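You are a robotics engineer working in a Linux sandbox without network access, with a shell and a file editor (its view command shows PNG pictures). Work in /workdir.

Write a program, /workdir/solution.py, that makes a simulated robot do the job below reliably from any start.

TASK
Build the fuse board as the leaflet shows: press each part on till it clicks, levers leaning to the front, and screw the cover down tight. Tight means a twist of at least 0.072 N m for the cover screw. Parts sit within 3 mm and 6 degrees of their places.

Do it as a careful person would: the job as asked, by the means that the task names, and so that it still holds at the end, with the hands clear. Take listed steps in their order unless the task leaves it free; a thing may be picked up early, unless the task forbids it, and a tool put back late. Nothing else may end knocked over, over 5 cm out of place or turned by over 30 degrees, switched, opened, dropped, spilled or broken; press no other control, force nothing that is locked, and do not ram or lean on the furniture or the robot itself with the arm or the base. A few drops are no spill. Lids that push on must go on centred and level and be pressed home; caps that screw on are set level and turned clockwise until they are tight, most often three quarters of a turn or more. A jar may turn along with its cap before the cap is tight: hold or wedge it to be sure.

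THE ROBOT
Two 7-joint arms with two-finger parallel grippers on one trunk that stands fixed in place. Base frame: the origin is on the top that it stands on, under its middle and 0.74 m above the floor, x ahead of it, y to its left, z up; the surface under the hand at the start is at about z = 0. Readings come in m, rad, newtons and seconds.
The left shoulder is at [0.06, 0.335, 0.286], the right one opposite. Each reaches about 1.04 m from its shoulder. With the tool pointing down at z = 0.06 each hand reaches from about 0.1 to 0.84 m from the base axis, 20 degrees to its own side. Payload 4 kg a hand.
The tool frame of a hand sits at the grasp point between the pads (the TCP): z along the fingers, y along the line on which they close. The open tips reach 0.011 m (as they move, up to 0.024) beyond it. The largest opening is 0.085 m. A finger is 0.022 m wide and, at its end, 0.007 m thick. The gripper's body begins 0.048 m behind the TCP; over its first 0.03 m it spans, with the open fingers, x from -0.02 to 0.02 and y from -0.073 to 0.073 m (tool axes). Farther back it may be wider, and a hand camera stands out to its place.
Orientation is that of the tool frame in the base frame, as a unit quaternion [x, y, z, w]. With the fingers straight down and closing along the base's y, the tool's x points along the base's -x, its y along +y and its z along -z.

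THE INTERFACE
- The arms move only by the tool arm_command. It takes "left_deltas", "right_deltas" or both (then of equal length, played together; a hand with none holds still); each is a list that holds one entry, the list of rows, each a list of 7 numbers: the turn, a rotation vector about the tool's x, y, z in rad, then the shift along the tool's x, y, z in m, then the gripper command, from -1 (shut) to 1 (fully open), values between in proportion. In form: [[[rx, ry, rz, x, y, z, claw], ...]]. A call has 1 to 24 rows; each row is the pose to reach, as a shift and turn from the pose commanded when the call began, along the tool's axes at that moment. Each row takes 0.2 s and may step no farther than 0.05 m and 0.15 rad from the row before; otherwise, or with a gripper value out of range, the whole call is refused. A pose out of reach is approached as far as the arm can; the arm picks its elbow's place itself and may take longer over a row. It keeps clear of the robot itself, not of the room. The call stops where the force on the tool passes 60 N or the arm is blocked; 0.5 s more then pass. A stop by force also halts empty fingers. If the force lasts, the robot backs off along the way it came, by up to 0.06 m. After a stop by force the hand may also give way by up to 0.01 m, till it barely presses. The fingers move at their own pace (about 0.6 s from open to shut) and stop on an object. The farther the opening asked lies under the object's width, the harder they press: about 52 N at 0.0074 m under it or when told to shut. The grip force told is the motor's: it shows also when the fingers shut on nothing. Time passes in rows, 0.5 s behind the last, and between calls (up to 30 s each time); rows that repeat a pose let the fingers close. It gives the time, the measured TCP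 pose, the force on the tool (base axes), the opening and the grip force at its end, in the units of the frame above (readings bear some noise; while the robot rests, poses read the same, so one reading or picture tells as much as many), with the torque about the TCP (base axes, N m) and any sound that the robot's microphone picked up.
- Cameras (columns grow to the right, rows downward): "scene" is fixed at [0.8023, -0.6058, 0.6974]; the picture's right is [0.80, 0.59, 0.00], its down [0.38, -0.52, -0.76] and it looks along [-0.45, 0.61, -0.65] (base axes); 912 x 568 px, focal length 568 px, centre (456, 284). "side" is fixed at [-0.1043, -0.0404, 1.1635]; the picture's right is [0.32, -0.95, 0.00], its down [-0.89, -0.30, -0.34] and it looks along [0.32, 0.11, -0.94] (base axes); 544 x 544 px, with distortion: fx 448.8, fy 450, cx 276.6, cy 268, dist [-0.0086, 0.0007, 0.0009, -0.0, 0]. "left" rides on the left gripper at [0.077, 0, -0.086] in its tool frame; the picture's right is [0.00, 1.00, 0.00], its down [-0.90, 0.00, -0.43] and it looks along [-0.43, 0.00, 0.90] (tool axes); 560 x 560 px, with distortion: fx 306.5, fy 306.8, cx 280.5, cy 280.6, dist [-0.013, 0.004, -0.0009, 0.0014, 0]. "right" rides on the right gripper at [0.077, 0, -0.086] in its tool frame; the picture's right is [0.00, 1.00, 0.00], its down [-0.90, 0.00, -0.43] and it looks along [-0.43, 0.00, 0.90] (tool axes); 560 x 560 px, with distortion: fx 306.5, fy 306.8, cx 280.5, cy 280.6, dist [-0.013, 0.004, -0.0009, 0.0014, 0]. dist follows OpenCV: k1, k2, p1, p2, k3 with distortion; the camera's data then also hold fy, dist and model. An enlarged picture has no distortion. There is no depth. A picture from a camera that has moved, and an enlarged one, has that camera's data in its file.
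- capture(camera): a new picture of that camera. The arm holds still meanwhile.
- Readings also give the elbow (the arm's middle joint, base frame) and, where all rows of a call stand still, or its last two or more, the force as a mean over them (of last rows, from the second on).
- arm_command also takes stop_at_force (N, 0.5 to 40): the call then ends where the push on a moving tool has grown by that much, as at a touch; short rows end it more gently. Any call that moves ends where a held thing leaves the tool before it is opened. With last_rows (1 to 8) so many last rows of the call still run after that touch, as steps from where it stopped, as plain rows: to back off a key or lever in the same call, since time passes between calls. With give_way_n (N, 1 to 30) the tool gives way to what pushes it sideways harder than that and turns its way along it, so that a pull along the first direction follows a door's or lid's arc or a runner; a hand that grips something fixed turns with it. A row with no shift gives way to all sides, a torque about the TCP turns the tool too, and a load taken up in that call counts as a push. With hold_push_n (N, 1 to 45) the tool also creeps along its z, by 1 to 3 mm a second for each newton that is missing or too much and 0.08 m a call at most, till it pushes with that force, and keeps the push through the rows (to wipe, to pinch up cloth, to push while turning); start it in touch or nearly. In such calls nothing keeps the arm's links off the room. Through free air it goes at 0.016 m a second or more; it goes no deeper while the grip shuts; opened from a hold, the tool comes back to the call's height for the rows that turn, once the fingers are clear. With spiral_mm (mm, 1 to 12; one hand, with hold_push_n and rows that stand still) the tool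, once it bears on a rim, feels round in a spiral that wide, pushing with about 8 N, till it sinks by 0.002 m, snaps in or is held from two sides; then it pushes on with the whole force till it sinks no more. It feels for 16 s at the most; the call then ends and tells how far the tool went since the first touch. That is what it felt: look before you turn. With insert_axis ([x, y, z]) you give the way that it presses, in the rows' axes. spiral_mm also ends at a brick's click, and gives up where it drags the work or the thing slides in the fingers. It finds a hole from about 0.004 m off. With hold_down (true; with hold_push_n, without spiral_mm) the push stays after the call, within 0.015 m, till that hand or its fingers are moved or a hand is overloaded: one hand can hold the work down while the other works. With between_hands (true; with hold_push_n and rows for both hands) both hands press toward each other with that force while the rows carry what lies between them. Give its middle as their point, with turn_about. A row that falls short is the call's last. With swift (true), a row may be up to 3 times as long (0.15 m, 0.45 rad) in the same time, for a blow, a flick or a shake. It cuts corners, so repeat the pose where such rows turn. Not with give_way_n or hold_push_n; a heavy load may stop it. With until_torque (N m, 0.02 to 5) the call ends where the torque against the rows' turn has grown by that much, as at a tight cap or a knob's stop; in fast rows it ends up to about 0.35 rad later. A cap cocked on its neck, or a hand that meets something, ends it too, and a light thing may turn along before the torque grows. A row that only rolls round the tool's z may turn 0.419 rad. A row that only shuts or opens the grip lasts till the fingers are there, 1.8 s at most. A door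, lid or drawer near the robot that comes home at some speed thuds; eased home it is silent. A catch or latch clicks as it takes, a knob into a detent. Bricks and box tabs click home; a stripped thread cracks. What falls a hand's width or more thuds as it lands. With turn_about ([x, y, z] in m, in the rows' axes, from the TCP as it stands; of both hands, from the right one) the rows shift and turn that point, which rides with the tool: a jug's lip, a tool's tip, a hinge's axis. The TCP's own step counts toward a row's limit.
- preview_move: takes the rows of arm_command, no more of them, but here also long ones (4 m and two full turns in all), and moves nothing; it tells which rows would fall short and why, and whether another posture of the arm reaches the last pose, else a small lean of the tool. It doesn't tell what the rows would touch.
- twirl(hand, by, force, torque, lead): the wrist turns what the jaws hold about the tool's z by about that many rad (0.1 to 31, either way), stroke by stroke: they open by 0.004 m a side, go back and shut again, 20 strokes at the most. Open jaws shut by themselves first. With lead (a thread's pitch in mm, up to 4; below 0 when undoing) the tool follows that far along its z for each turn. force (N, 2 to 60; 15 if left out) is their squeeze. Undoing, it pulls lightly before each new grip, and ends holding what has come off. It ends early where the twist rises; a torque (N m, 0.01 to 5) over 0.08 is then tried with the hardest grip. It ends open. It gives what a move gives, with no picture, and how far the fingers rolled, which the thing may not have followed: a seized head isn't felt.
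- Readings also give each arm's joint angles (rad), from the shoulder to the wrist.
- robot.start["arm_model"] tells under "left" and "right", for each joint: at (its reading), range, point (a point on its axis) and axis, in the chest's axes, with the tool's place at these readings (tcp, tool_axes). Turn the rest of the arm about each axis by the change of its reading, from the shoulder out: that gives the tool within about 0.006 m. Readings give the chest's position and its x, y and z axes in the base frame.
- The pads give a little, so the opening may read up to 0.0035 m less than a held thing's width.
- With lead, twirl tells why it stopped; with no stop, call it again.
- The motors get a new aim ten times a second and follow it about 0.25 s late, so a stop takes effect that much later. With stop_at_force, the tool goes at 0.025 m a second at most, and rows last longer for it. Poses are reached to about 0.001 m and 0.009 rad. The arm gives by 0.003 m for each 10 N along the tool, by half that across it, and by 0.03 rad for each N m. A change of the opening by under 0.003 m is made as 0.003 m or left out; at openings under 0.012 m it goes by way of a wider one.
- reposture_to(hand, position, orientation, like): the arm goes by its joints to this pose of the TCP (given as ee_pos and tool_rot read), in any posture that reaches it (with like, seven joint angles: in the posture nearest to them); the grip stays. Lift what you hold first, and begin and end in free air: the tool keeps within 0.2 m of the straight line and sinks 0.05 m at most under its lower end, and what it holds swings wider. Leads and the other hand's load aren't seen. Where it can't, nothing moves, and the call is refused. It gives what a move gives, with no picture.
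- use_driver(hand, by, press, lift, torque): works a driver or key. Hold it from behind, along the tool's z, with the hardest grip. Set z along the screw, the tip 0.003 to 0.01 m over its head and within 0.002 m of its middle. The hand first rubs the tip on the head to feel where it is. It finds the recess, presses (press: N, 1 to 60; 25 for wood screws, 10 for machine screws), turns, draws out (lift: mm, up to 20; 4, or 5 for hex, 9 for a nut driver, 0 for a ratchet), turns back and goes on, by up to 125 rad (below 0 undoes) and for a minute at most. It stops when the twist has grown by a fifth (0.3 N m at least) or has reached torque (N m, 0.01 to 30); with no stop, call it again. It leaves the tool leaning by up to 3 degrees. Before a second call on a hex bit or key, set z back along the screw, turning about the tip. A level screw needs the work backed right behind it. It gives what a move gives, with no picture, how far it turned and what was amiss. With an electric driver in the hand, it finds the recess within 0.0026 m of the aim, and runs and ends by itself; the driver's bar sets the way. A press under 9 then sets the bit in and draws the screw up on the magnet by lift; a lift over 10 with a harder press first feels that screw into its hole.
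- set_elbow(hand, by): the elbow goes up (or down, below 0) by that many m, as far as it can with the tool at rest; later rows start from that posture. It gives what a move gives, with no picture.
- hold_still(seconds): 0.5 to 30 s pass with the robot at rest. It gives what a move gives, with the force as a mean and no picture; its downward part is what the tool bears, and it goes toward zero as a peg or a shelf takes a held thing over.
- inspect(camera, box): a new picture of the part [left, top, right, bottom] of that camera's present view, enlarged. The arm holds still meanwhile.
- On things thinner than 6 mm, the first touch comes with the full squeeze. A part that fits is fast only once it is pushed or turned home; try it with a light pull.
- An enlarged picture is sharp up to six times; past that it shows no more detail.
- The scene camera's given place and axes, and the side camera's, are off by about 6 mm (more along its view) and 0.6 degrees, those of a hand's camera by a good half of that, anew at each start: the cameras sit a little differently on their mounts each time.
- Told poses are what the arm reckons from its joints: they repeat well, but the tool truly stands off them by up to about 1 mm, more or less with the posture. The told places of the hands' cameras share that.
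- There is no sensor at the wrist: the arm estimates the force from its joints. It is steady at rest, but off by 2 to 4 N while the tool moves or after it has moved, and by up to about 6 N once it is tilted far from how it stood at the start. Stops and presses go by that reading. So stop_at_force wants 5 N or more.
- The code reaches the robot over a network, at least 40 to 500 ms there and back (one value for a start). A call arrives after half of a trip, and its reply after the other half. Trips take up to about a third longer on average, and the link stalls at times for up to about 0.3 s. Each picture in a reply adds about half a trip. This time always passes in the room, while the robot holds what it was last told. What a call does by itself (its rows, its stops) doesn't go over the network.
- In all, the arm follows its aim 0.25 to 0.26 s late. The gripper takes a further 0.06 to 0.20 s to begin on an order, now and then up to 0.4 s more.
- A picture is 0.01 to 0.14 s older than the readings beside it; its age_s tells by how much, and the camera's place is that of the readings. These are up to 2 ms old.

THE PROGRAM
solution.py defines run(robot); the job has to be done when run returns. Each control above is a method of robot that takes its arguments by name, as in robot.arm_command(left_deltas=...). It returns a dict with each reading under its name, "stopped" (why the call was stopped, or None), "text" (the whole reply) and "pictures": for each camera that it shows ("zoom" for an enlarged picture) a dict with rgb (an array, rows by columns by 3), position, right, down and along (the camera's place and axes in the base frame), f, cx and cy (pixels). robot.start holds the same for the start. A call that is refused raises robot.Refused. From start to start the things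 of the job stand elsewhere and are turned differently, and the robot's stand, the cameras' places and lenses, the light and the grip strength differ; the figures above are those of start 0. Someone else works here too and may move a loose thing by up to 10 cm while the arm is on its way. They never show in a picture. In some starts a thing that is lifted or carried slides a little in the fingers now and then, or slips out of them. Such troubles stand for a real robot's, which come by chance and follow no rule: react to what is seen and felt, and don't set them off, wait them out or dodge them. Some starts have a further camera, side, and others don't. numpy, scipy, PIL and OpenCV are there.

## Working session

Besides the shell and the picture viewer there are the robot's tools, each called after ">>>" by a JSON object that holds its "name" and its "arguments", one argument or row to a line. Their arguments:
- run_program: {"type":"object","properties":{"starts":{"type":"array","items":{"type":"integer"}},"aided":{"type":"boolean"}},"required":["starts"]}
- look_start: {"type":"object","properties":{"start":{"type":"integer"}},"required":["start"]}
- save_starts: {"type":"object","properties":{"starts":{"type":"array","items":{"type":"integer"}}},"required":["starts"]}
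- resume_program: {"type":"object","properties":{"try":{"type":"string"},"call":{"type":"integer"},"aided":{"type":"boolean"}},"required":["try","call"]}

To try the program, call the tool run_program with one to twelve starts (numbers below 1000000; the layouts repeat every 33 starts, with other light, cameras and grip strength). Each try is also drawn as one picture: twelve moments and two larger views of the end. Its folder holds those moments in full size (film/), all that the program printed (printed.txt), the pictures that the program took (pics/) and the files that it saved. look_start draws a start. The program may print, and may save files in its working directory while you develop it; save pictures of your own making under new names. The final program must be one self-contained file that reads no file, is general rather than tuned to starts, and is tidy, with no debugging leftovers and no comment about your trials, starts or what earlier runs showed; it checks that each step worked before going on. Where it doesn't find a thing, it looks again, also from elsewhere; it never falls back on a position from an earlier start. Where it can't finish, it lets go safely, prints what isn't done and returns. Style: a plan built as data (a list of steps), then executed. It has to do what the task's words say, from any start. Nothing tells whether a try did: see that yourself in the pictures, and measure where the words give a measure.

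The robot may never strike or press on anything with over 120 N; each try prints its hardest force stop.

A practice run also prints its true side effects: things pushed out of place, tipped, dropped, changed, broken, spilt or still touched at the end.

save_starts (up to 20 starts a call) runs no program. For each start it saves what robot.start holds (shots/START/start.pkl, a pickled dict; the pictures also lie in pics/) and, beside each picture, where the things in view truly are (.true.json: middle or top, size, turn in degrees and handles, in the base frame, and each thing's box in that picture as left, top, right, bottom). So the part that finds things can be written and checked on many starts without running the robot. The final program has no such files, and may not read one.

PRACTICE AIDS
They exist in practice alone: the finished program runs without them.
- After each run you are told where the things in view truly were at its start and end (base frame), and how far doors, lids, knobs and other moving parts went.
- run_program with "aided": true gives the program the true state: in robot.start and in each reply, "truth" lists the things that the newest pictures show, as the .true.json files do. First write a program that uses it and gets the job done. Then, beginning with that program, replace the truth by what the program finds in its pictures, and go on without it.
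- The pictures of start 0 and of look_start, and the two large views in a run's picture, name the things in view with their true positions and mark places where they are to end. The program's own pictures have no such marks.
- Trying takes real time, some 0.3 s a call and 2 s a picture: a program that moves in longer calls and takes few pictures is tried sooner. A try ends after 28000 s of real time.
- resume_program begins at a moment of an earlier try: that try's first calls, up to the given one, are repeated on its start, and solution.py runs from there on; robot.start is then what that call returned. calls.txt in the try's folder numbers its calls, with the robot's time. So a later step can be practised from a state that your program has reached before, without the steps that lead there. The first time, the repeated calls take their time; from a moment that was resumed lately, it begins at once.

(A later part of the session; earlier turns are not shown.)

```bash
cd /workdir; cat src/d_vision_search.py src/e_things.py src/f_arm.py
```

```text
# ---------------------------------------------------------------- finding things on the bench

WOOD = np.array([0.17, -0.28])
HUES = {"blue": (-0.3, 0.52), "green": (-0.5, -0.46), "purple": (0.33, 0.55), "red": (0.75, -0.02), "orange": (0.56, -0.56),
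        "yellow": (0.17, -0.95), "brass": (0.18, -0.7), "copper": (0.42, -0.48)}
SHADES = {"white": (0, 0, 0.2, 2), "paper": (0.03, -0.04, -0.3, 2), "grey": (0, 0, -0.15, 0.4), "steel": (0.03, -0.05, -0.1, 2),
          "dark": (0.02, -0.02, -2, -0.15), "black": (0.02, -0.02, -3, -0.05), "cream": (0.12, -0.28, 0.25, 2), "timber": (0.19, -0.32, 0, 0.5)}
BENCH = np.array([[-0.2, -0.75], [1.2, 0.9]])


def tints(view):
    """For each pixel its hue against a neutral grey, and its brightness against the wood around it."""
    hue, light = view.shade[..., [0, 2]] - view.shade[..., 1:2], view.shade.mean(2)
    wood = np.array([0.2, -0.33])
    for width in (0.09, 0.06, 0.04):
        share = np.exp(-0.5 * ((hue[::4, ::4] - wood) ** 2).sum(2) / width ** 2) * (light[::4, ::4] > 4)
        wood = (np.tensordot(share, hue[::4, ::4], 2) + 50 * wood) / (share.sum() + 50)
    around = [cv2.GaussianBlur(share * weight, (0, 0), 7) + 0.02 * (share * weight).mean() + 1e-6 * guess
              for weight, guess in ((light[::4, ::4], light.mean()), (1, 1))]
    return np.dstack([hue - wood + WOOD, light - cv2.resize(around[0] / around[1], light.shape[::-1])]).astype(np.float32)


def likeness(tint, colour):
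    """How much tints look like a colour, from 0 to 1."""
    if colour in HUES:
        hue = np.float32(HUES[colour])
        strength = np.clip(tint[..., :2] @ (hue / (hue @ hue)), 0.75, 2.5)
        miss = (tint[..., :2] - strength[..., None] * hue) / (0.14 * strength[..., None])
        return np.exp(-0.5 * (miss[..., 0] ** 2 + miss[..., 1] ** 2))
    red, blue, darkest, brightest = SHADES[colour]
    miss = ((tint[..., 0] - red) ** 2 + (tint[..., 1] - blue) ** 2) / 0.11 ** 2
    return np.exp(-0.5 * (miss + ((tint[..., 2] - np.clip(tint[..., 2], darkest, brightest)) / 0.13) ** 2))


class Template:
    """How a shape looks from above in one of its resting poses: spots of colour and bits of edge."""

    def __init__(self, shape, rest):
        self.shape, self.rest = shape, rest
        self.cell = (2.5 if shape.radius < 0.08 else 4 if shape.radius < 0.2 else 8) * MM
        corners = apply(rest, shape.vertices)
        self.reach = np.linalg.norm(corners[:, :2], axis=1).max()
        ticks = np.arange(-self.reach, self.reach, self.cell / 2)
        eye, targets = apply(inv(rest), Z), apply(inv(rest), grid(ticks, ticks, [0]))
        depth, face = shape.cast(eye, targets)
        self.spots = {}
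        for colour in sorted(set(shape.colours[face]) & {*HUES, *SHADES}):
            mask = ((shape.colours[face] == colour) & (shape.planes[face, :3] @ rest[2, :3] > 0.4)).reshape(len(ticks), -1)
            inward = cv2.distanceTransform(mask.astype(np.uint8), cv2.DIST_L2, 3).ravel()
            core = np.flatnonzero(inward >= max(min(2, inward.max()), 0.5))
            if len(core):
                core = np.random.default_rng(0).permutation(core)[:16]
                self.spots[colour] = eye + depth[core, None] * (targets[core] - eye)
        points, along, weight = shape.outline(eye, 2 * self.cell)
        along = along @ rest[:3, :3].T
        weight = np.cumsum(weight * np.linalg.norm(along[:, :2], axis=1))
        picks = np.searchsorted(weight, np.linspace(0, weight[-1], 50)[1:-1])
        self.rim, self.slant = points[picks], np.arctan2(along[picks, 1], along[picks, 0])

    def tone(self, T, view, bodies):
        """For each colour, the likeness of the picture at its spots that show."""
        found = {}
        for colour, spots in self.spots.items():
            seen = view.shows(spots := apply(T, spots), [(self.shape, T), *bodies])
            if seen.any():
                found[colour] = likeness(view.read(view.tints, view.project(spots[seen])[None])[0], colour)
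        return found


class Plan:
    """A view redrawn from straight above, for any height over the bench."""

    def __init__(self, view, cell, middle, span, bodies):
        self.view, self.cell, self.layers, self.maps = view, cell, {}, {}
        self.corner, self.size = middle[:2] - span, np.full(2, 4 * math.ceil(span / cell / 2))
        blur = 0.3 * cell / view.grain(middle)
        self.tints, self.shade = (cv2.GaussianBlur(image, (0, 0), blur) for image in (view.tints, view.shade))
        self.vacant = self.spread(lambda points: np.all([shape.beyond(apply(inv(T), points)) > 0 for shape, T in bodies]
                                                        + [np.ones(len(points))], axis=0), 5 * MM) > 0.5

    def spread(self, function, height):
        """A smooth function of points, over the whole plan."""
        ticks = (np.arange(self.size[0] // 4) * 4 + 1.5) * self.cell
        values = function(grid(self.corner[0] + ticks, self.corner[1] + ticks, [height]))
        return cv2.resize(values.reshape(len(ticks), len(ticks), -1).astype(np.float32), None, fx=4, fy=4)

    def layer(self, level):
        if level not in self.layers:
            uv, seen = (self.spread(function, level * self.cell) for function in (self.view.project, self.view.shows))
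            shade = self.view.read(self.shade, uv)
            dx, dy = (cv2.Sobel(shade, -1, *order, scale=1 / 8) for order in ((0, 1), (1, 0)))
            xx, yy, xy = (cv2.transform(a * b, np.ones((1, 3))) for a, b in ((dx, dx), (dy, dy), (dx, dy)))
            total = xx + yy + 4 * EDGE_SLOPE ** 2
            self.layers[level] = self.view.read(self.tints, uv), (yy - xx) / total, -2 * xy / total, seen > 0.9
        return self.layers[level]

    def evidence(self, level, feature, border):
        """A map, from 0 to 255, for a colour or for edges of one slant, given in eighths of a half turn."""
        if (key := (level, feature, border)) not in self.maps:
            tint, straight, skew, seen = self.layer(level)
            value = likeness(tint, feature) if isinstance(feature, str) else \
                straight * math.cos(feature * math.pi / 4) + skew * math.sin(feature * math.pi / 4)
            self.maps[key] = np.pad((255 * np.where(seen, value, 0.25)).astype(np.int16), border, constant_values=64)
        return self.maps[key]

    def search(self, template, count):
        """The likeliest poses of a template."""
        border = 16 * math.ceil(template.reach / self.cell / 16 + 0.1)
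        yaws = np.linspace(0, 2 * math.pi, 4 * math.ceil(template.reach / self.cell * 0.8), endpoint=False)

        def total(points, features, T):
            cells = np.round(apply(T, points) / self.cell).astype(int)
            added = np.zeros(self.size, np.int16)
            for (i, j, level), feature in zip(cells, features):
                added += self.evidence(level, feature, border)[border + i:, border + j:][:self.size[0], :self.size[1]]
            return added * np.float32(1 / 255 / len(cells))

        scores = []
        for yaw in yaws:
            T = turn(Z * yaw) @ template.rest
            colour = sum(total(spots, itertools.repeat(colour), T) for colour, spots in template.spots.items())
            scores.append(colour / len(template.spots) + 1.5 * total(template.rim, np.round((template.slant + yaw) * 8 / math.pi).astype(int) % 8, T))
        scores, poses, clear = np.array(scores) * self.vacant, [], max(3, int(0.3 * template.reach / self.cell))
        for _ in range(count):
            k, i, j = np.unravel_index(scores.argmax(), scores.shape)
            if scores[k, i, j] < 0.75:
                break
            poses.append(shift(*self.corner + self.cell * np.array([i, j])) @ turn(Z * yaws[k]) @ template.rest)
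            scores[np.abs(wrap(yaws - yaws[k])) < 0.6, max(i - clear, 0):i + clear + 1, max(j - clear, 0):j + clear + 1] = 0
        return poses


@dataclass
class Sighting:
    grade: float
    pose: np.ndarray
    template: Template
    shown: float


def examine(template, guess, views, bodies, reach=4 * MM):
    """Fits a thing that rests on the bench to the views that show it, and grades how well they bear it out."""
    middle = apply(guess, template.shape.middle)
    shown = [view.shows(apply(guess, template.rim[::3]), bodies).mean() for view in views]
    ranks = np.argsort([-share ** 2 / view.grain(middle) for share, view in zip(shown, views)])[:3]
    views = [views[i] for i in ranks if shown[i] > max(0.2, 0.6 * max(shown))]
    spread = np.array([reach, reach, 0, 0, 0, reach / template.shape.radius])
    result = fit(template.shape, guess, views, pose(middle), spread, (reach, reach / 2), bodies)
    tones = [template.tone(result.pose, view, bodies) for view in views]
    means = [np.concatenate(values).mean() for colour in template.spots if (values := [t[colour] for t in tones if colour in t])]
    tone = math.exp(np.mean(np.log(np.add(means, 0.03)))) if means else 0.0
    return Sighting(result.support * math.sqrt(tone), result.pose, template, max(shown))


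# ---------------------------------------------------------------- the things, how they lie and how they can be held

UPRIGHT = np.eye(4)
HALF_TURN = turn(Z * math.pi)
ROUND = [turn(Z * angle * DEG) for angle in range(0, 360, 15)]


@dataclass
class Grip:
    pose: np.ndarray                # the tool in the frame of the thing
    width: int                      # mm between the pads when they hold
    ready: int                      # mm between them before and after
    cost: float


@dataclass(eq=False)
class Thing:
    name: str
    shape: Shape
    rests: list                     # the ways in which it usually lies on the bench
    grips: list = field(default_factory=list)
    tumbles: list = ()              # the ways in which it may lie after a fall
    bulk: Shape = None              # what to keep clear of, where that is more than its shape
    pose: np.ndarray = None
    loose: bool = True
    part: bool = True               # of the fuse board, so that it needn't stay where it is
    seen: Sighting = None           # how it was last found on the bench
    taken_from: np.ndarray = None   # where it lay when it was last picked up
    nest: tuple = None              # the thing in which it stands, and its pose in that

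    @cached_property
    def templates(self):
        return [Template(self.shape, rest) for rest in (*self.rests, *self.tumbles)]

    def template_at(self, at):
        """The template for the way up that the thing has at a pose, or None."""
        return next((template for template in self.templates if at[2, :3] @ template.rest[2, :3] > 0.9), None)

    @property
    def middle(self):
        return apply(self.pose, self.shape.middle)


def grips(tip, closing, approach, leans, width, spare, cost=0.0):
    """Grips whose fingertips reach down to tip (mm), leaning both ways about the closing axis, the camera on either side."""
    found = []
    for lean, k in itertools.product(sorted({*leans, *(-lean for lean in leans)}), (1, -1)):
        z = spin(closing, lean * DEG) @ approach
        aside = z - (z @ approach) * approach
        place = tip + 12 * aside - 9.5 * np.linalg.norm(aside) * approach - fingertip(width) * z
        found.append(Grip(pose(place * MM, np.column_stack([np.cross(k * closing, z), k * closing, z])),
                          width, width + spare, cost + (lean / 50) ** 2))
    return found


def lying(shape, axis, degrees):
    """The pose of a shape that is tipped about an axis and lies on the bench, its middle over the origin."""
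    tipped = turn(axis * degrees * DEG) @ pose(-shape.middle)
    return raised(tipped, -shape.lowest(tipped))


def module(name, colour):
    shape, width = module_shape(colour), SLOTS[colour][1]
    nose = [grip for x in (0, -6, 6) for grip in grips((x, 0, 52.5), Y, -Z, range(0, 91, 15), 45, 15, abs(x) / 20)]
    sides = [grip for approach in spin(X, np.arange(8) * 45 * DEG) @ Z
             for grip in grips((0, 0, 36) + 5 * approach, X, approach, (0,), width * PITCH, 15, 1.5)]
    ends = [grip for y in (-35, 35) for k in (-1, 1) for grip in grips((k * (shape.high[0] / MM - 4), y, 25), Z, k * X, (0,), 50, 15, 2.5)]
    flat, endwise = ([lying(shape, axis, k * 90) for k in (-1, 1)] for axis in (Y, X))
    rests, tumbles = ([UPRIGHT, *flat], endwise) if width > 1 else ([UPRIGHT], flat + endwise)
    return Thing(name, shape, rests, nose + sides + ends, tumbles)


def bar(name, colour):
    shape = bar_shape(colour)
    brass = [grip for x in (0, -8, 8, -16, 16) for grip in grips((x, 0, 18.3), Y, -Z, (0, 15), 9, 20, abs(x) / 30)]
    side = [grip for x in (-28, 28) for k in (-1, 1) for grip in grips((x, -5.5 * k, 12.2), Z, -k * Y, (0, 20, 40), 25, 20)]
    base = [grip for x in (-26, 26) for grip in grips((x, 0, 11), Y, Z, (0, 20), 16, 18, 1)]
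    return Thing(name, shape, [lying(shape, X, 90)], brass + side + base, [UPRIGHT, lying(shape, X, 180)])


def busbar():
    shape = busbar_shape()
    top = [grip for x in (0, -18, 18) for grip in grips((x, -9.85, 11), Y, -Z, (0, 15, 30, 42, 53, 62), 10, 10, abs(x) / 20)]
    edge = [grip for x in (-36, 36) for grip in grips((x, -12.5, 9.5), Z, -Y, (0, 20), 19, 16, 1)]
    under = [grip for x in (-36, 36) for grip in grips((x, -9.85, 6.5), Y, Z, (0, 20), 10, 10, 1)]
    return Thing("busbar", shape, [UPRIGHT], top + edge + under, [lying(shape, X, 90), lying(shape, X, 180)])


def cover():
    return Thing("cover", cover_shape(), [UPRIGHT], grips((0, RAIL_Y, 39), Y, -Z, range(0, 61, 15), 56, 18))


def screw(name, holder, x):
    shape = screw_shape()
    head = [replace(grip, pose=spun @ grip.pose) for spun in ROUND[:12] for grip in grips((0, 0, 14), Y, -Z, (0, 15, 30, 45), 9, 13)]
    aslant = grips((-2, 0, 18), Y, -X, (35, 45, 55, 65), 9, 13, 1)
    return Thing(name, shape, [], head + aslant, [lying(shape, -Y, 83)], nest=(holder, shift(x * MM, 0, 6 * MM)))


def driver():
    across = [grip for z in (116, 124) for grip in grips((-8, 0, z), Y, -X, (0, 15, 30, 45), 26, 22, (z - 116) / 20)]
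    behind = [replace(grip, pose=spun @ grip.pose) for spun in ROUND[:12:3] for grip in grips((0, 0, 148), Y, -Z, (0,), 33, 22)]
    return Thing("screwdriver", driver_shape(), [shift(z=11.5 * MM) @ turn(-Y * 86 * DEG) @ shift(z=-102 * MM)], across + behind, part=False)


# ---------------------------------------------------------------- one arm of the robot

ROW_SHIFT, ROW_TURN = 0.042, 0.13
CALL_SHIFT, CALL_TURN = 0.45, 1.5   # beyond these, the rows of one call get too inexact
PARKED = np.array([12 * DEG, 0.25, 0, 1.0, 0, 1.3, 0])
GIVE = 0.3 * MM                     # how far the arm gives for each newton


class Snag(Exception):
    """Something went otherwise than planned; the step can be taken up again from how things now stand."""


class Stuck(Exception):
    """The job can't be finished."""


class Arm:
    def __init__(self, robot, side):
        self.robot, self.side = robot, side
        start = robot.start
        self.chain = Chain(start["arm_model"][side], pose(start["chest position"], np.array(start["chest axes"]).T))
        self.shapes = link_shapes(self.chain)
        self.outward = np.sign(self.chain.shoulder[1])
        self.parked = PARKED * self.chain.signs * np.where(np.arange(7) == 0, self.outward, 1)
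        self.mount = np.zeros(6)
        self.load = self.grip = None
        self.claw, self.heard = FULL_OPENING, ""
        self.read(start)
        self.lens = start["pictures"][side]
        self.camera = inv(self.pose) @ View(self.lens, self.mount).told

    def read(self, reply):
        self.pose = pose(reply[self.side + "_ee_pos"], Rotation.from_quat(reply[self.side + "_tool_rot"]).as_matrix())
        self.q = np.array(reply[self.side + "_joint angles"])
        self.force = np.array(reply[self.side + "_ft_force"])
        self.opening, self.squeeze = reply[self.side + "_opening"] / MM, reply[self.side + "_gripper_force"]
        self.heard += str(reply.get("heard") or "")
        if self.load:
            self.load.pose = self.pose @ inv(self.grip.pose)
        return reply

    def call(self, control, **arguments):
        try:
            return self.read(getattr(self.robot, control)(**arguments))
        except self.robot.Refused as refusal:
            raise Snag(f"{control} was refused: {refusal}") from refusal

    def hold(self, thing, grip):
        self.load, self.grip = thing, grip
        if thing:
            thing.pose = self.pose @ inv(grip.pose)

    @property
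    def pads(self):
        """The tool's frame, moved to where the pads hold."""
        return self.pose @ shift(z=(fingertip(self.grip.width) - 8) * MM)

    def grips(self, grip):
        """Whether the fingers press on something that is as wide as a grip."""
        return self.squeeze > 8 and -4.5 < self.opening - grip.width < 3

    def links(self, q):
        """The arm's links as bodies, for one posture or for many."""
        frames = self.chain.links(q)
        return list(zip(self.shapes, (np.eye(4), *(frames[..., joint, :, :] for joint in (1, 3, 5)))))

    def bodies(self):
        return [(gripper_shape(round(np.clip(self.opening, 0, FULL_OPENING))), self.pose), *self.links(self.q)]

    def play(self, poses, **options):
        """Takes the tool through poses, a row for each. Tells why it was stopped on the way, if it was."""
        stopped, poses = None, list(poses)
        while poses and not stopped:
            poses[:1] = line(self.pose, poses[0], ROW_SHIFT + 3 * MM, ROW_TURN + 0.008)
            steps = [inv(self.pose) @ T for T in poses[:24]]
            rows = [[*rotvec(step), *step[:3, 3], 2 * self.claw / FULL_OPENING - 1] for step in steps]
            rows = list(itertools.takewhile(lambda row: math.hypot(*row[:3]) < CALL_TURN and math.hypot(*row[3:6]) < CALL_SHIFT, rows))
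            stopped = self.call("arm_command", **{self.side + "_deltas": [np.array(rows).tolist()]}, **options)["stopped"]
            if not stopped and np.any(np.greater(gap(self.pose, poses[len(rows) - 1]), (0.02, 0.1))):
                stopped = "it fell short"
            poses = poses[len(rows):]
        return stopped

    def run(self, poses):
        """A move through free air, which has to arrive."""
        for rows in (poses, poses[-1:]):
            if stopped := self.play(rows):
                raise Snag(f"the {self.side} arm was stopped: {stopped}")
            if np.all(np.less(gap(self.pose, poses[-1]), (4 * MM, 0.04))):
                return
        raise Snag(f"the {self.side} arm fell short")

    def trim(self, goal):
        """Works off what the joints' friction leaves of a move, unless something is in the way."""
        resting = self.force
        for _ in range(4):
            if np.abs(self.pose - goal)[:2, 3].max() > 0.35 * MM and np.linalg.norm(self.force - resting) < 5:
                self.play([goal])

    def go(self, goal, step=0.025):
        self.run(line(self.pose, goal, step))

    def feel(self, goal, force, step=4 * MM):
        """Moves toward goal slowly. Tells whether the tool met something on the way."""
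        return bool(self.play(line(self.pose, goal, step), stop_at_force=force))

    def rise(self, height):
        """Goes straight up, also from where it presses on something."""
        self.play(line(self.pose, raised(self.pose, height), 0.015))

    def set_claw(self, opening):
        self.claw = min(opening, FULL_OPENING)
        self.play([self.pose] * 2)

    def reposture(self, goal, posture):
        self.call("reposture_to", hand=self.side, position=goal[:3, 3].tolist(), like=posture.tolist(),
                  orientation=Rotation.from_matrix(goal[:3, :3]).as_quat().tolist())

    def picture(self, point=None, span=0.0):
        """A new picture of the hand's camera: whole, or enlarged to a span on each side of a point."""
        if point is None:
            return self.robot.capture(camera=self.side)["pictures"][self.side]
        whole = View(self.lens, self.mount)
        whole.told = self.pose @ self.camera
        half = np.clip(span / whole.grain(point), whole.size / 12, whole.size / 2)
        middle = np.clip(whole.project(point), half, whole.size - half)
        return self.robot.inspect(camera=self.side, box=[round(v) for v in (*middle - half, *middle + half)])["pictures"]["zoom"]
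```

```bash
cd /workdir; cat src/g_planner.py src/h_pilot.py
```

```text
# ---------------------------------------------------------------- planning

HOVER = 0.06                        # how far above a grip the hand arrives and leaves
STANDOFF = 0.075                    # the same, along the tool, where two hands meet
SNUG, ROOMY = 1.0 * MM, 18 * MM
DETOUR = 2.5                        # what it costs to change the grip on the way
SLACK = 7                           # mm by which the fingers open to let go in a tight place
MEETING_ROOM = np.array([[0.28, -0.2, 0.16], [0.5, 0.2, 0.36]])


@dataclass
class Berth:
    """Where a thing is to go."""
    poses: list                     # any of these will do
    way: np.ndarray                 # the offsets from it by which the thing comes, from the top down
    lean: float                     # how far the tool may lean there
    let_go: bool = True

    def path(self, tool):
        return through([pose(offset) @ tool for offset in (*self.way, np.zeros(3))])


@dataclass
class Meeting:
    pose: np.ndarray                # of the thing, in the air
    grip: Grip                      # of the hand that takes it


def through(corners, step=0.012):
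    return np.concatenate([corners[:1], *(line(A, B, step) for A, B in itertools.pairwise(corners))])


def from_above(tool):
    """Whether the fingers point down enough, and shut level enough, to work on the bench."""
    return tool[2, 2] < -0.4 and abs(tool[2, 1]) < 0.15


def descent(tool):
    return through([raised(tool, HOVER), tool])


def advance(tool):
    return through([tool @ shift(z=-STANDOFF), tool])


def sweep(chain, knots):
    """The tool's poses, half a row apart, as the joints go evenly from knot to knot and pause at each."""
    poses, shares = [], np.linspace(0, 1, 60)
    for a, b in itertools.pairwise(knots):
        dense = chain.tool(a + shares[:, None] * (b - a))
        shifts = np.linalg.norm(np.diff(dense[:, :3, 3], axis=0), axis=1) / ROW_SHIFT
        turns = np.linalg.norm(np.diff(dense[:, :3, :3], axis=0), axis=(1, 2)) / math.sqrt(2) / ROW_TURN
        progress = np.cumsum([0, *np.maximum(shifts, turns) + 1e-9])
        even = np.interp(np.linspace(0, progress[-1], 2 * math.ceil(progress[-1]) + 1)[1:], progress, shares)
        poses += list(chain.tool(a + np.append(even, [1, 1])[:, None] * (b - a)))
    return np.array(poses)


def straight(corners):
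    """The same along straight lines."""
    poses = []
    for A, B in itertools.pairwise(corners):
        count = 2 * len(line(A, B, ROW_SHIFT, ROW_TURN))
        poses += [between(A, B, min(1, (i + 1) / count)) for i in range(count + 2)]
    return np.array(poses)


class Planner:
    """Knows what stands where, and finds grips, places and routes that touch nothing."""

    def __init__(self, arms, box, things, fixtures):
        self.arms, self.box, self.things, self.fixtures = arms, box, things, fixtures
        self.floor = 0.0            # the hands stay above it
        self.bench = None           # the sides of an area that is known to be bench
        self.random = np.random.default_rng(0)

    def other(self, arm):
        return self.arms[1 - self.arms.index(arm)]

    def bodies(self, *without):
        return self.fixtures + [(thing.bulk or thing.shape, thing.pose) for thing in self.things
                                if thing.pose is not None and thing not in without and not (thing.nest and thing.nest[0] in without)]

    def room(self, shape, poses, bodies, limit):
        return np.minimum(shape.clearance(poses, bodies, limit), shape.lowest(poses) - self.floor)

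    @staticmethod
    def links_clear(arm, postures, bodies, room):
        """Whether the links keep clear of the bodies, and the hand and wrist of their own arm."""
        foot, (upper, frames), fore, wrist = arm.links(postures)
        gaps = [shape.clearance(at, bodies, room) for shape, at in ((upper, frames), fore, wrist)] + [wrist[0].lowest(wrist[1])]
        for shape, at in (wrist, (gripper_shape(60), arm.chain.tool(postures))):
            gaps += [shape.clearance(at, [foot], room), shape.clearance(np.linalg.inv(frames) @ at, [(upper, np.eye(4))], room)]
        return np.min(gaps) >= room

    def stance(self, arm, path, bodies):
        """Postures in which the arm can go along a short path, or None."""
        postures, costs = (values[0] for values in arm.chain.postures(path[:1]))
        for k in np.argsort(costs)[:5]:
            if np.isfinite(costs[k]) and (along := arm.chain.follow(arm.chain.settle(postures[k], path[0]), path)) is not None:
                if self.links_clear(arm, along[[0, -1]], bodies, 20 * MM):
                    return along
        return None

    def reaches(self, arm, path, *without, busy=()):
        """Whether an arm can go along a short path, with the other one parked or where it is busy."""
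        other = self.other(arm)
        return self.stance(arm, path, self.bodies(*without) + (busy or other.links(other.parked))) is not None

    @staticmethod
    def ranked(arm, tools, costs):
        """The reachable ones of many tool poses as (cost, index), the easiest first."""
        costs = costs + arm.chain.postures(tools)[1].min(1) + 2.5 * (1 + tools[:, 2, 2]) if len(tools) else np.zeros(0)
        return [(costs[k], k) for k in np.argsort(costs) if np.isfinite(costs[k])]

    # ------------------------------------------------------------ taking and setting down

    def fits(self, arm, thing, at, grip):
        """What it costs for want of room to take or leave a thing at a pose; infinite where it can't be done."""
        tool, bodies = at @ grip.pose, self.bodies(thing)
        wide, shut, path = gripper_shape(grip.ready), gripper_shape(grip.width), descent(tool)
        if min(shut.lowest(tool), wide.clearance(path, [(thing.shape, at)], 2 * SNUG).min()) < SNUG:
            return math.inf
        room = min(wide.clearance(path, bodies, ROOMY).min(), shut.clearance(tool[None], bodies, ROOMY).min())
        return 0.6 * (1 - room / ROOMY) ** 2 if room > 2.5 * SNUG and self.reaches(arm, path, thing) else math.inf

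    def holds(self, thing, at, choices):
        """Those of the (arm, grip, cost) that can take a thing at a pose, about the best first."""
        queue = []
        for arm in self.arms:
            own = [(grip, cost) for who, grip, cost in choices if who is arm and from_above(at @ grip.pose)]
            tools = at @ np.array([grip.pose for grip, _ in own]).reshape(-1, 4, 4)
            queue += [(cost, id(arm), k, False, arm, own[k][0]) for cost, k in self.ranked(arm, tools, [cost for _, cost in own])]
        while queue:
            queue.sort()
            cost, *order, checked, arm, grip = queue.pop(0)
            if checked:
                yield arm, grip, cost
            elif np.isfinite(extra := self.fits(arm, thing, at, grip)):
                queue.append((cost + extra, *order, True, arm, grip))

    def docking(self, arm, thing, grip, berth):
        """The cost of bringing a thing in a grip to its berth, and the pose it then has; None where it can't be done."""
        targets = np.array([T for T in berth.poses if (T @ grip.pose)[2, 2] < -math.cos(berth.lean)]).reshape(-1, 4, 4)
        bodies = self.bodies(thing)
        for cost, k in self.ranked(arm, targets @ grip.pose, 0.0):
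            tool = targets[k] @ grip.pose
            path = berth.path(tool)
            if self.room(gripper_shape(grip.width), path, bodies, SNUG).min() < SNUG:
                continue
            if berth.let_go and self.room(gripper_shape(grip.width + SLACK), descent(tool), bodies, SNUG).min() < SNUG:
                continue
            if self.reaches(arm, path, thing):
                return cost + 5 * (1 + tool[2, 2]), targets[k]
        return None

    def finishers(self, thing, berth):
        """All (arm, grip, cost) with which a thing can go to its berth."""
        return [(arm, grip, grip.cost + found[0]) for arm in self.arms for grip in thing.grips
                if (found := self.docking(arm, thing, grip, berth))]

    def spots(self, thing, rest):
        """Free poses on the bench, as an array."""
        near = self.bodies(thing) + [arm.links(arm.q)[0] for arm in self.arms]
        places = grid(*(np.arange(low, high, 0.035) for low, high in BENCH.T), [0])
        places = places[(places[:, :2] @ self.bench[:, :2].T + self.bench[:, 2]).max(1) < 0]
        places = places[np.min([shape.distance(apply(inv(T), places + 0.01 * Z)) for shape, T in near], axis=0) > 0.04]
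        poses = np.array([pose(place) @ spun @ rest for place in places for spun in ROUND[::2]]).reshape(-1, 4, 4)
        corners = grid(*zip(thing.shape.low, thing.shape.high)) @ poses[:, :2, :3].transpose(0, 2, 1) + poses[:, None, :2, 3]
        return poses[(corners @ self.bench[:, :2].T + self.bench[:, 2]).max((1, 2)) < 0]

    def stopover(self, arm, thing, grip, takers, away_from=None):
        """A free pose on the bench at which an arm can leave a thing for one of the takers; or None."""
        poses, costs, bodies = [], [], self.bodies(thing)
        for rest in thing.rests:
            able = sorted((t for t in takers if from_above(rest @ t[1].pose)), key=lambda t: t[2] + 2.5 * (rest @ t[1].pose)[2, 2])
            if able and from_above(rest @ grip.pose):
                poses += list(spots := self.spots(thing, rest))
                costs += list(np.min([who.chain.postures(spots @ theirs.pose)[1].min(1) + cost for taker in self.arms
                                      for who, theirs, cost in [t for t in able if t[0] is taker][:2]], axis=0))
        poses = np.array(poses).reshape(-1, 4, 4)
        costs = np.add(costs, 1.5 * np.linalg.norm(poses[:, :2, 3] - thing.pose[:2, 3], axis=1))
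        if away_from is not None:
            costs[np.linalg.norm(poses[:, :3, 3] - away_from, axis=1) < thing.shape.radius + 0.17] = math.inf
        free = (poses[k] for _, k in self.ranked(arm, poses @ grip.pose, costs) if thing.shape.clearance(poses[k:k + 1], bodies, 0.025)[0] >= 0.025)
        return next((at for at in itertools.islice(free, 150)
                     if self.fits(arm, thing, at, grip) < 0.1 and next(self.holds(thing, at, takers), None)), None)

    def clearings(self, arm):
        """Upright poses of the tool, its tips just above the bench, with room all round for what it holds; the nearest first."""
        thing, hand, bodies = arm.load, gripper_shape(FULL_OPENING), self.bodies(arm.load)
        tools = raised(self.spots(thing, UPRIGHT) @ turn(X * math.pi), (fingertip(min(arm.opening, FULL_OPENING)) + 3) * MM)
        for _, k in self.ranked(arm, tools, 3 * np.linalg.norm(tools[:, :2, 3] - arm.pose[:2, 3], axis=1)):
            load = tools[k] @ inv(arm.grip.pose)
            load = raised(load, -thing.shape.lowest(load))
            if min(hand.clearance(tools[k:k + 1], bodies, 0.02)[0] - 0.02, thing.shape.clearance(load[None], bodies, 0.04)[0] - 0.04) >= 0:
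                yield tools[k]

    def turners(self, thing, finishers):
        """All (arm, grip, cost) with which a thing can be set down the way up in which one of the finishers can take it."""
        rests = [rest for rest in thing.rests if any(from_above(rest @ grip.pose) for _, grip, _ in finishers)]
        return [(arm, grip, grip.cost) for arm in self.arms for grip in thing.grips if any(from_above(rest @ grip.pose) for rest in rests)]

    @staticmethod
    def compatible(one, two, room):
        """Whether each of two hands can come to its grip on a thing, and leave it, while the other one holds."""
        return all(gripper_shape(moving.ready).clearance(advance(moving.pose), [(gripper_shape(still.width), still.pose)], room).min() >= room
                   for moving, still in ((one, two), (two, one)))

    def meeting(self, giver, thing, grip, takers):
        """How the other arm can take a thing over in the air in one of the takers' grips; or None."""
        taker, hand = self.other(giver), gripper_shape(grip.ready)
        options = [(theirs, cost) for who, theirs, cost in sorted(takers, key=lambda t: t[2])
                   if who is taker and self.compatible(grip, theirs, 4 * SNUG)][:4]
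        if not options:
            return None
        count, bodies = 1500, self.bodies(thing)
        poses = np.tile(np.eye(4), (count, 1, 1))
        poses[:, :3, :3], poses[:, :3, 3] = Rotation.random(count, self.random).as_matrix(), self.random.uniform(*MEETING_ROOM, (count, 3))
        poses = poses @ pose(-thing.shape.middle)
        poses = poses[(poses @ grip.pose)[:, 2, 2] < -0.1]
        costs = giver.chain.postures(poses @ grip.pose)[1].min(1) + 2.5 * (poses @ grip.pose)[:, 2, 2] + 3 * poses[:, 2, 3]
        costs += self.box.shape.beyond(apply(inv(self.box.pose), poses[:, :3, 3] * (1, 1, 0))) < 0.04
        ranks = sorted((cost, k, i) for i, (theirs, own) in enumerate(options)
                       for cost, k in self.ranked(taker, poses @ theirs.pose, costs + own))
        for _, k, i in ranks[:60]:
            theirs = options[i][0]
            leaving, coming = advance(poses[k] @ grip.pose)[::-1], advance(poses[k] @ theirs.pose)
            if min(self.room(shape, at, bodies, 0.04).min() for shape, at in
                   ((hand, leaving), (gripper_shape(theirs.ready), coming), (thing.shape, poses[k:k + 1]))) < 0.04:
                continue
            if (along := self.stance(giver, leaving, bodies + [(gripper_shape(theirs.width), coming[-1])])) is not None:
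                if self.stance(taker, coming, bodies + giver.links(along[0]) + [(hand, leaving[0])]) is not None:
                    return Meeting(poses[k], theirs)
        return None

    def first_holds(self, thing, finishers):
        """Arms and grips to take a thing with, the best first: those that can finish, or pass it on to one that can."""
        direct = list(itertools.islice(self.holds(thing, thing.pose, finishers), 4))
        every = self.holds(thing, thing.pose, [(arm, grip, grip.cost + DETOUR) for arm in self.arms for grip in thing.grips])
        hopeless = []
        for arm, grip, cost in itertools.islice(every, 10):
            while direct and direct[0][2] < cost + DETOUR / 2:
                yield direct.pop(0)[:2]
            if self.meeting(arm, thing, grip, finishers) or self.stopover(arm, thing, grip, finishers) is not None:
                yield arm, grip
            else:
                hopeless.append((arm, grip))
        yield from [hold[:2] for hold in direct] + hopeless

    def blocker(self, thing):
        """A loose part that keeps the hands from a thing, or None."""
        everyway = [(arm, grip, grip.cost) for arm in self.arms for grip in thing.grips]
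        near = [other for other in self.things if other.loose and other.part and other is not thing and other.pose is not None]
        for other in sorted(near, key=lambda other: np.linalg.norm(other.middle - thing.middle) - other.shape.radius)[:4]:
            without = Planner(self.arms, self.box, [kept for kept in self.things if kept is not other], self.fixtures)
            if next(without.holds(thing, thing.pose, everyway), None):
                return other
        return None

    # ------------------------------------------------------------ routes

    def route(self, arm, goal, then=()):
        """Rows that take the tool to goal in a posture from which it can go on along then; or None."""
        chain, hand = arm.chain, gripper_shape(round(max(arm.opening, arm.claw)))
        moving = [(hand, np.eye(4))] + ([(arm.load.shape, inv(arm.grip.pose))] if arm.load else [])
        bodies = self.bodies(arm.load) + self.other(arm).bodies()
        postures, costs = (values[0] for values in chain.postures(goal[None]))
        order = [k for k in np.argsort(costs + 0.04 * ((postures - arm.q) ** 2).sum(1))[:3] if np.isfinite(costs[k])]
        ends = [chain.settle(postures[k], goal) for k in order]

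        def above(T, level):
            """The pose, if any, straight above T at which all that moves is as high as level."""
            short = level - min(shape.lowest(T @ at) for shape, at in moving)
            return [raised(T, short)] if short > 0.01 else []

        def lifted(q, level, aside=(0, 0)):
            for T in above(chain.tool(q), level):
                along = chain.follow(q, line(chain.tool(q), shift(*aside) @ T, 0.04))
                yield q - 0.3 * np.eye(7)[1] * chain.signs if along is None else along[-1]

        def candidates():
            for level in (0.0, 0.13, 0.2, 0.3, 0.44):
                yield straight([arm.pose, *above(arm.pose, level), *above(goal, level), goal])
                for end in ends:
                    yield sweep(chain, [arm.q, *lifted(arm.q, level), *lifted(end, level), end])
            for end in ends * 20:
                first, last = (lifted(q, self.random.uniform(0.1, 0.35), self.random.normal(0, 0.06, 2)) for q in (arm.q, end))
                detour = [(arm.q + end + arm.parked) / 3 + self.random.normal(0, 0.4, 7)][:self.random.integers(2)]
                yield sweep(chain, [arm.q, *first, *detour, *last, end])

        def crowding(path):
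            """A cost for passing close to things; infinite where it is too close."""
            away = np.minimum(*(np.linalg.norm(path[:, :3, 3] - T[:3, 3], axis=1) + 0.05 * np.linalg.norm(path[:, :3, :3] - T[:3, :3], axis=(1, 2))
                                for T in (arm.pose, goal)))
            rooms = np.min([self.room(shape, path @ at, bodies, ROOMY) for shape, at in moving], axis=0)
            wanted = min(rooms[[0, -1]].min(), 4 * MM) - 2 * MM + 0.2 * away
            return math.inf if np.any(rooms < np.minimum(wanted / 2, 6 * MM)) else 3 * (np.minimum(wanted, ROOMY) - rooms).max().clip(0) / ROOMY

        best, least = None, math.inf
        for tried, path in enumerate(candidates()):
            if least < costs.min() + 0.5 + 0.05 * tried:
                break
            cost = 0.003 * len(path) + crowding(path)
            if cost < least and (along := chain.follow(arm.q, np.array([*path, *then]))) is not None:
                if (cost := cost + chain.strain(along[len(path) - 1])) < least and self.links_clear(arm, along[1::2], bodies, 8 * MM):
                    best, least = path[1::2], cost
        return best


# ---------------------------------------------------------------- moving about

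ALL_ROUND = np.arange(12) * 30 * DEG
WATCH_DISTANCE = 0.28


def sight_lines(tilt, count):
    """Directions all round that are tilt degrees off the vertical."""
    return spin(Z, np.arange(count) * 2 * math.pi / count) @ spin(Y, tilt * DEG) @ -Z


def eye_pose(eye, target, heading):
    """The tool pose from which the hand's camera, on the side of heading, sees target well clear of the fingers."""
    ahead = unit(np.subtract(target, eye))
    side = unit(np.cross(ahead, (math.cos(heading), math.sin(heading), 0)))
    return pose(eye, np.column_stack([np.cross(side, ahead), side, ahead])) @ turn(Y * 8 * DEG) @ pose(-CAMERA)


class Pilot:
    """Takes the arms along planned routes, one at a time."""

    def __init__(self, planner):
        self.planner = planner
        self.trails = {arm: [] for arm in planner.arms}

    def drive(self, arm, goal, then=()):
        """Tells whether there was a route."""
        if (rows := self.planner.route(arm, goal, then)) is None:
            return False
        if len(rows) > 6:
            self.trails[arm] = [*rows[-2::-1], arm.pose]
        arm.run(rows)
        return True

    def retrace(self, arm):
        """Backs out of a tight place by the way that the arm came."""
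        trail, self.trails[arm] = self.trails[arm], []
        if trail and gap(arm.pose, trail[0])[0] < 0.05:
            arm.run([*line(arm.pose, trail[0], 0.02), *trail])

    def park(self, arm):
        """Takes an arm up and aside, and straightens out its joints if they have wound up."""
        goal = arm.chain.tool(arm.parked)
        if gap(arm.pose, goal)[0] > 0.02 and not self.drive(arm, goal):
            self.retrace(arm)
            if not self.drive(arm, goal):
                arm.rise(max(0.42 - arm.pose[2, 3], 0))
        if np.abs(arm.q - arm.parked).max() > 0.7 and arm.pose[2, 3] > 0.38:
            arm.reposture(goal, arm.parked)

    def travel(self, arm, goal, then=(), alone=True):
        """Brings the tool to goal, the other arm out of the way first. Tells whether there was a route."""
        if alone:
            self.park(self.planner.other(arm))
        if self.drive(arm, goal, then):
            return True
        self.park(arm)
        return self.drive(arm, goal, then)

    def aim(self, arms, target, distance, sights, headings=ALL_ROUND, busy=()):
        """Brings one of the arms' cameras to see target along the best of the (direction, cost). Gives that arm, or None."""
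        planner, bodies = self.planner, self.planner.bodies() + list(busy)
        tools = np.array([eye_pose(target - distance * sight, target, heading) for sight, _ in sights for heading in headings])
        roomy = planner.room(gripper_shape(FULL_OPENING), tools, bodies, 0.03) >= 0.03
        tools, costs = tools[roomy], np.repeat([cost for _, cost in sights], len(headings))[roomy]
        ranks = sorted((cost, i, k) for i, arm in enumerate(arms) for cost, k in planner.ranked(arm, tools, costs))
        reachable = ((arms[i], tools[k]) for _, i, k in ranks[:150] if planner.reaches(arms[i], tools[k:k + 1], busy=busy))
        return next((arm for arm, tool in itertools.islice(reachable, 3) if self.travel(arm, tool, alone=not busy)), None)

    def overlook(self, arms, target, distance, headings=ALL_ROUND):
        """The same, from above."""
        sights = [(-Z, 0.0)] + [(sight, tilt / 40) for tilt in (20, 40) for sight in sight_lines(tilt, 8)]
        return self.aim(arms, target, distance, sights, headings)

    def watch(self, worker, at, marks):
        """Brings the idle arm's camera to see points on the worker's load at a pose, from where the worker's own can't judge them."""
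        tool, target = at @ worker.grip.pose, marks.mean(0)
        along = worker.chain.follow(worker.q, line(worker.pose, tool, 0.02))
        down = [(gripper_shape(worker.grip.width + SLACK), tool), *worker.links(worker.q if along is None else along[-1])]
        own, bodies = unit(target - apply(tool, CAMERA)), self.planner.bodies(worker.load) + down
        sights = [(sight, 5 * (1 - in_sight(target - WATCH_DISTANCE * sight, marks, bodies).mean())
                   + 2 * (sight @ tool[:3, 0]) ** 2 + 2 * (sight @ own) ** 2) for tilt in (35, 50, 65) for sight in sight_lines(tilt, 16)]
        helper = self.planner.other(worker)
        helper.claw = FULL_OPENING
        return self.aim([helper], target, WATCH_DISTANCE, sights, busy=[*worker.bodies(), *down, (worker.load.shape, at)])
```

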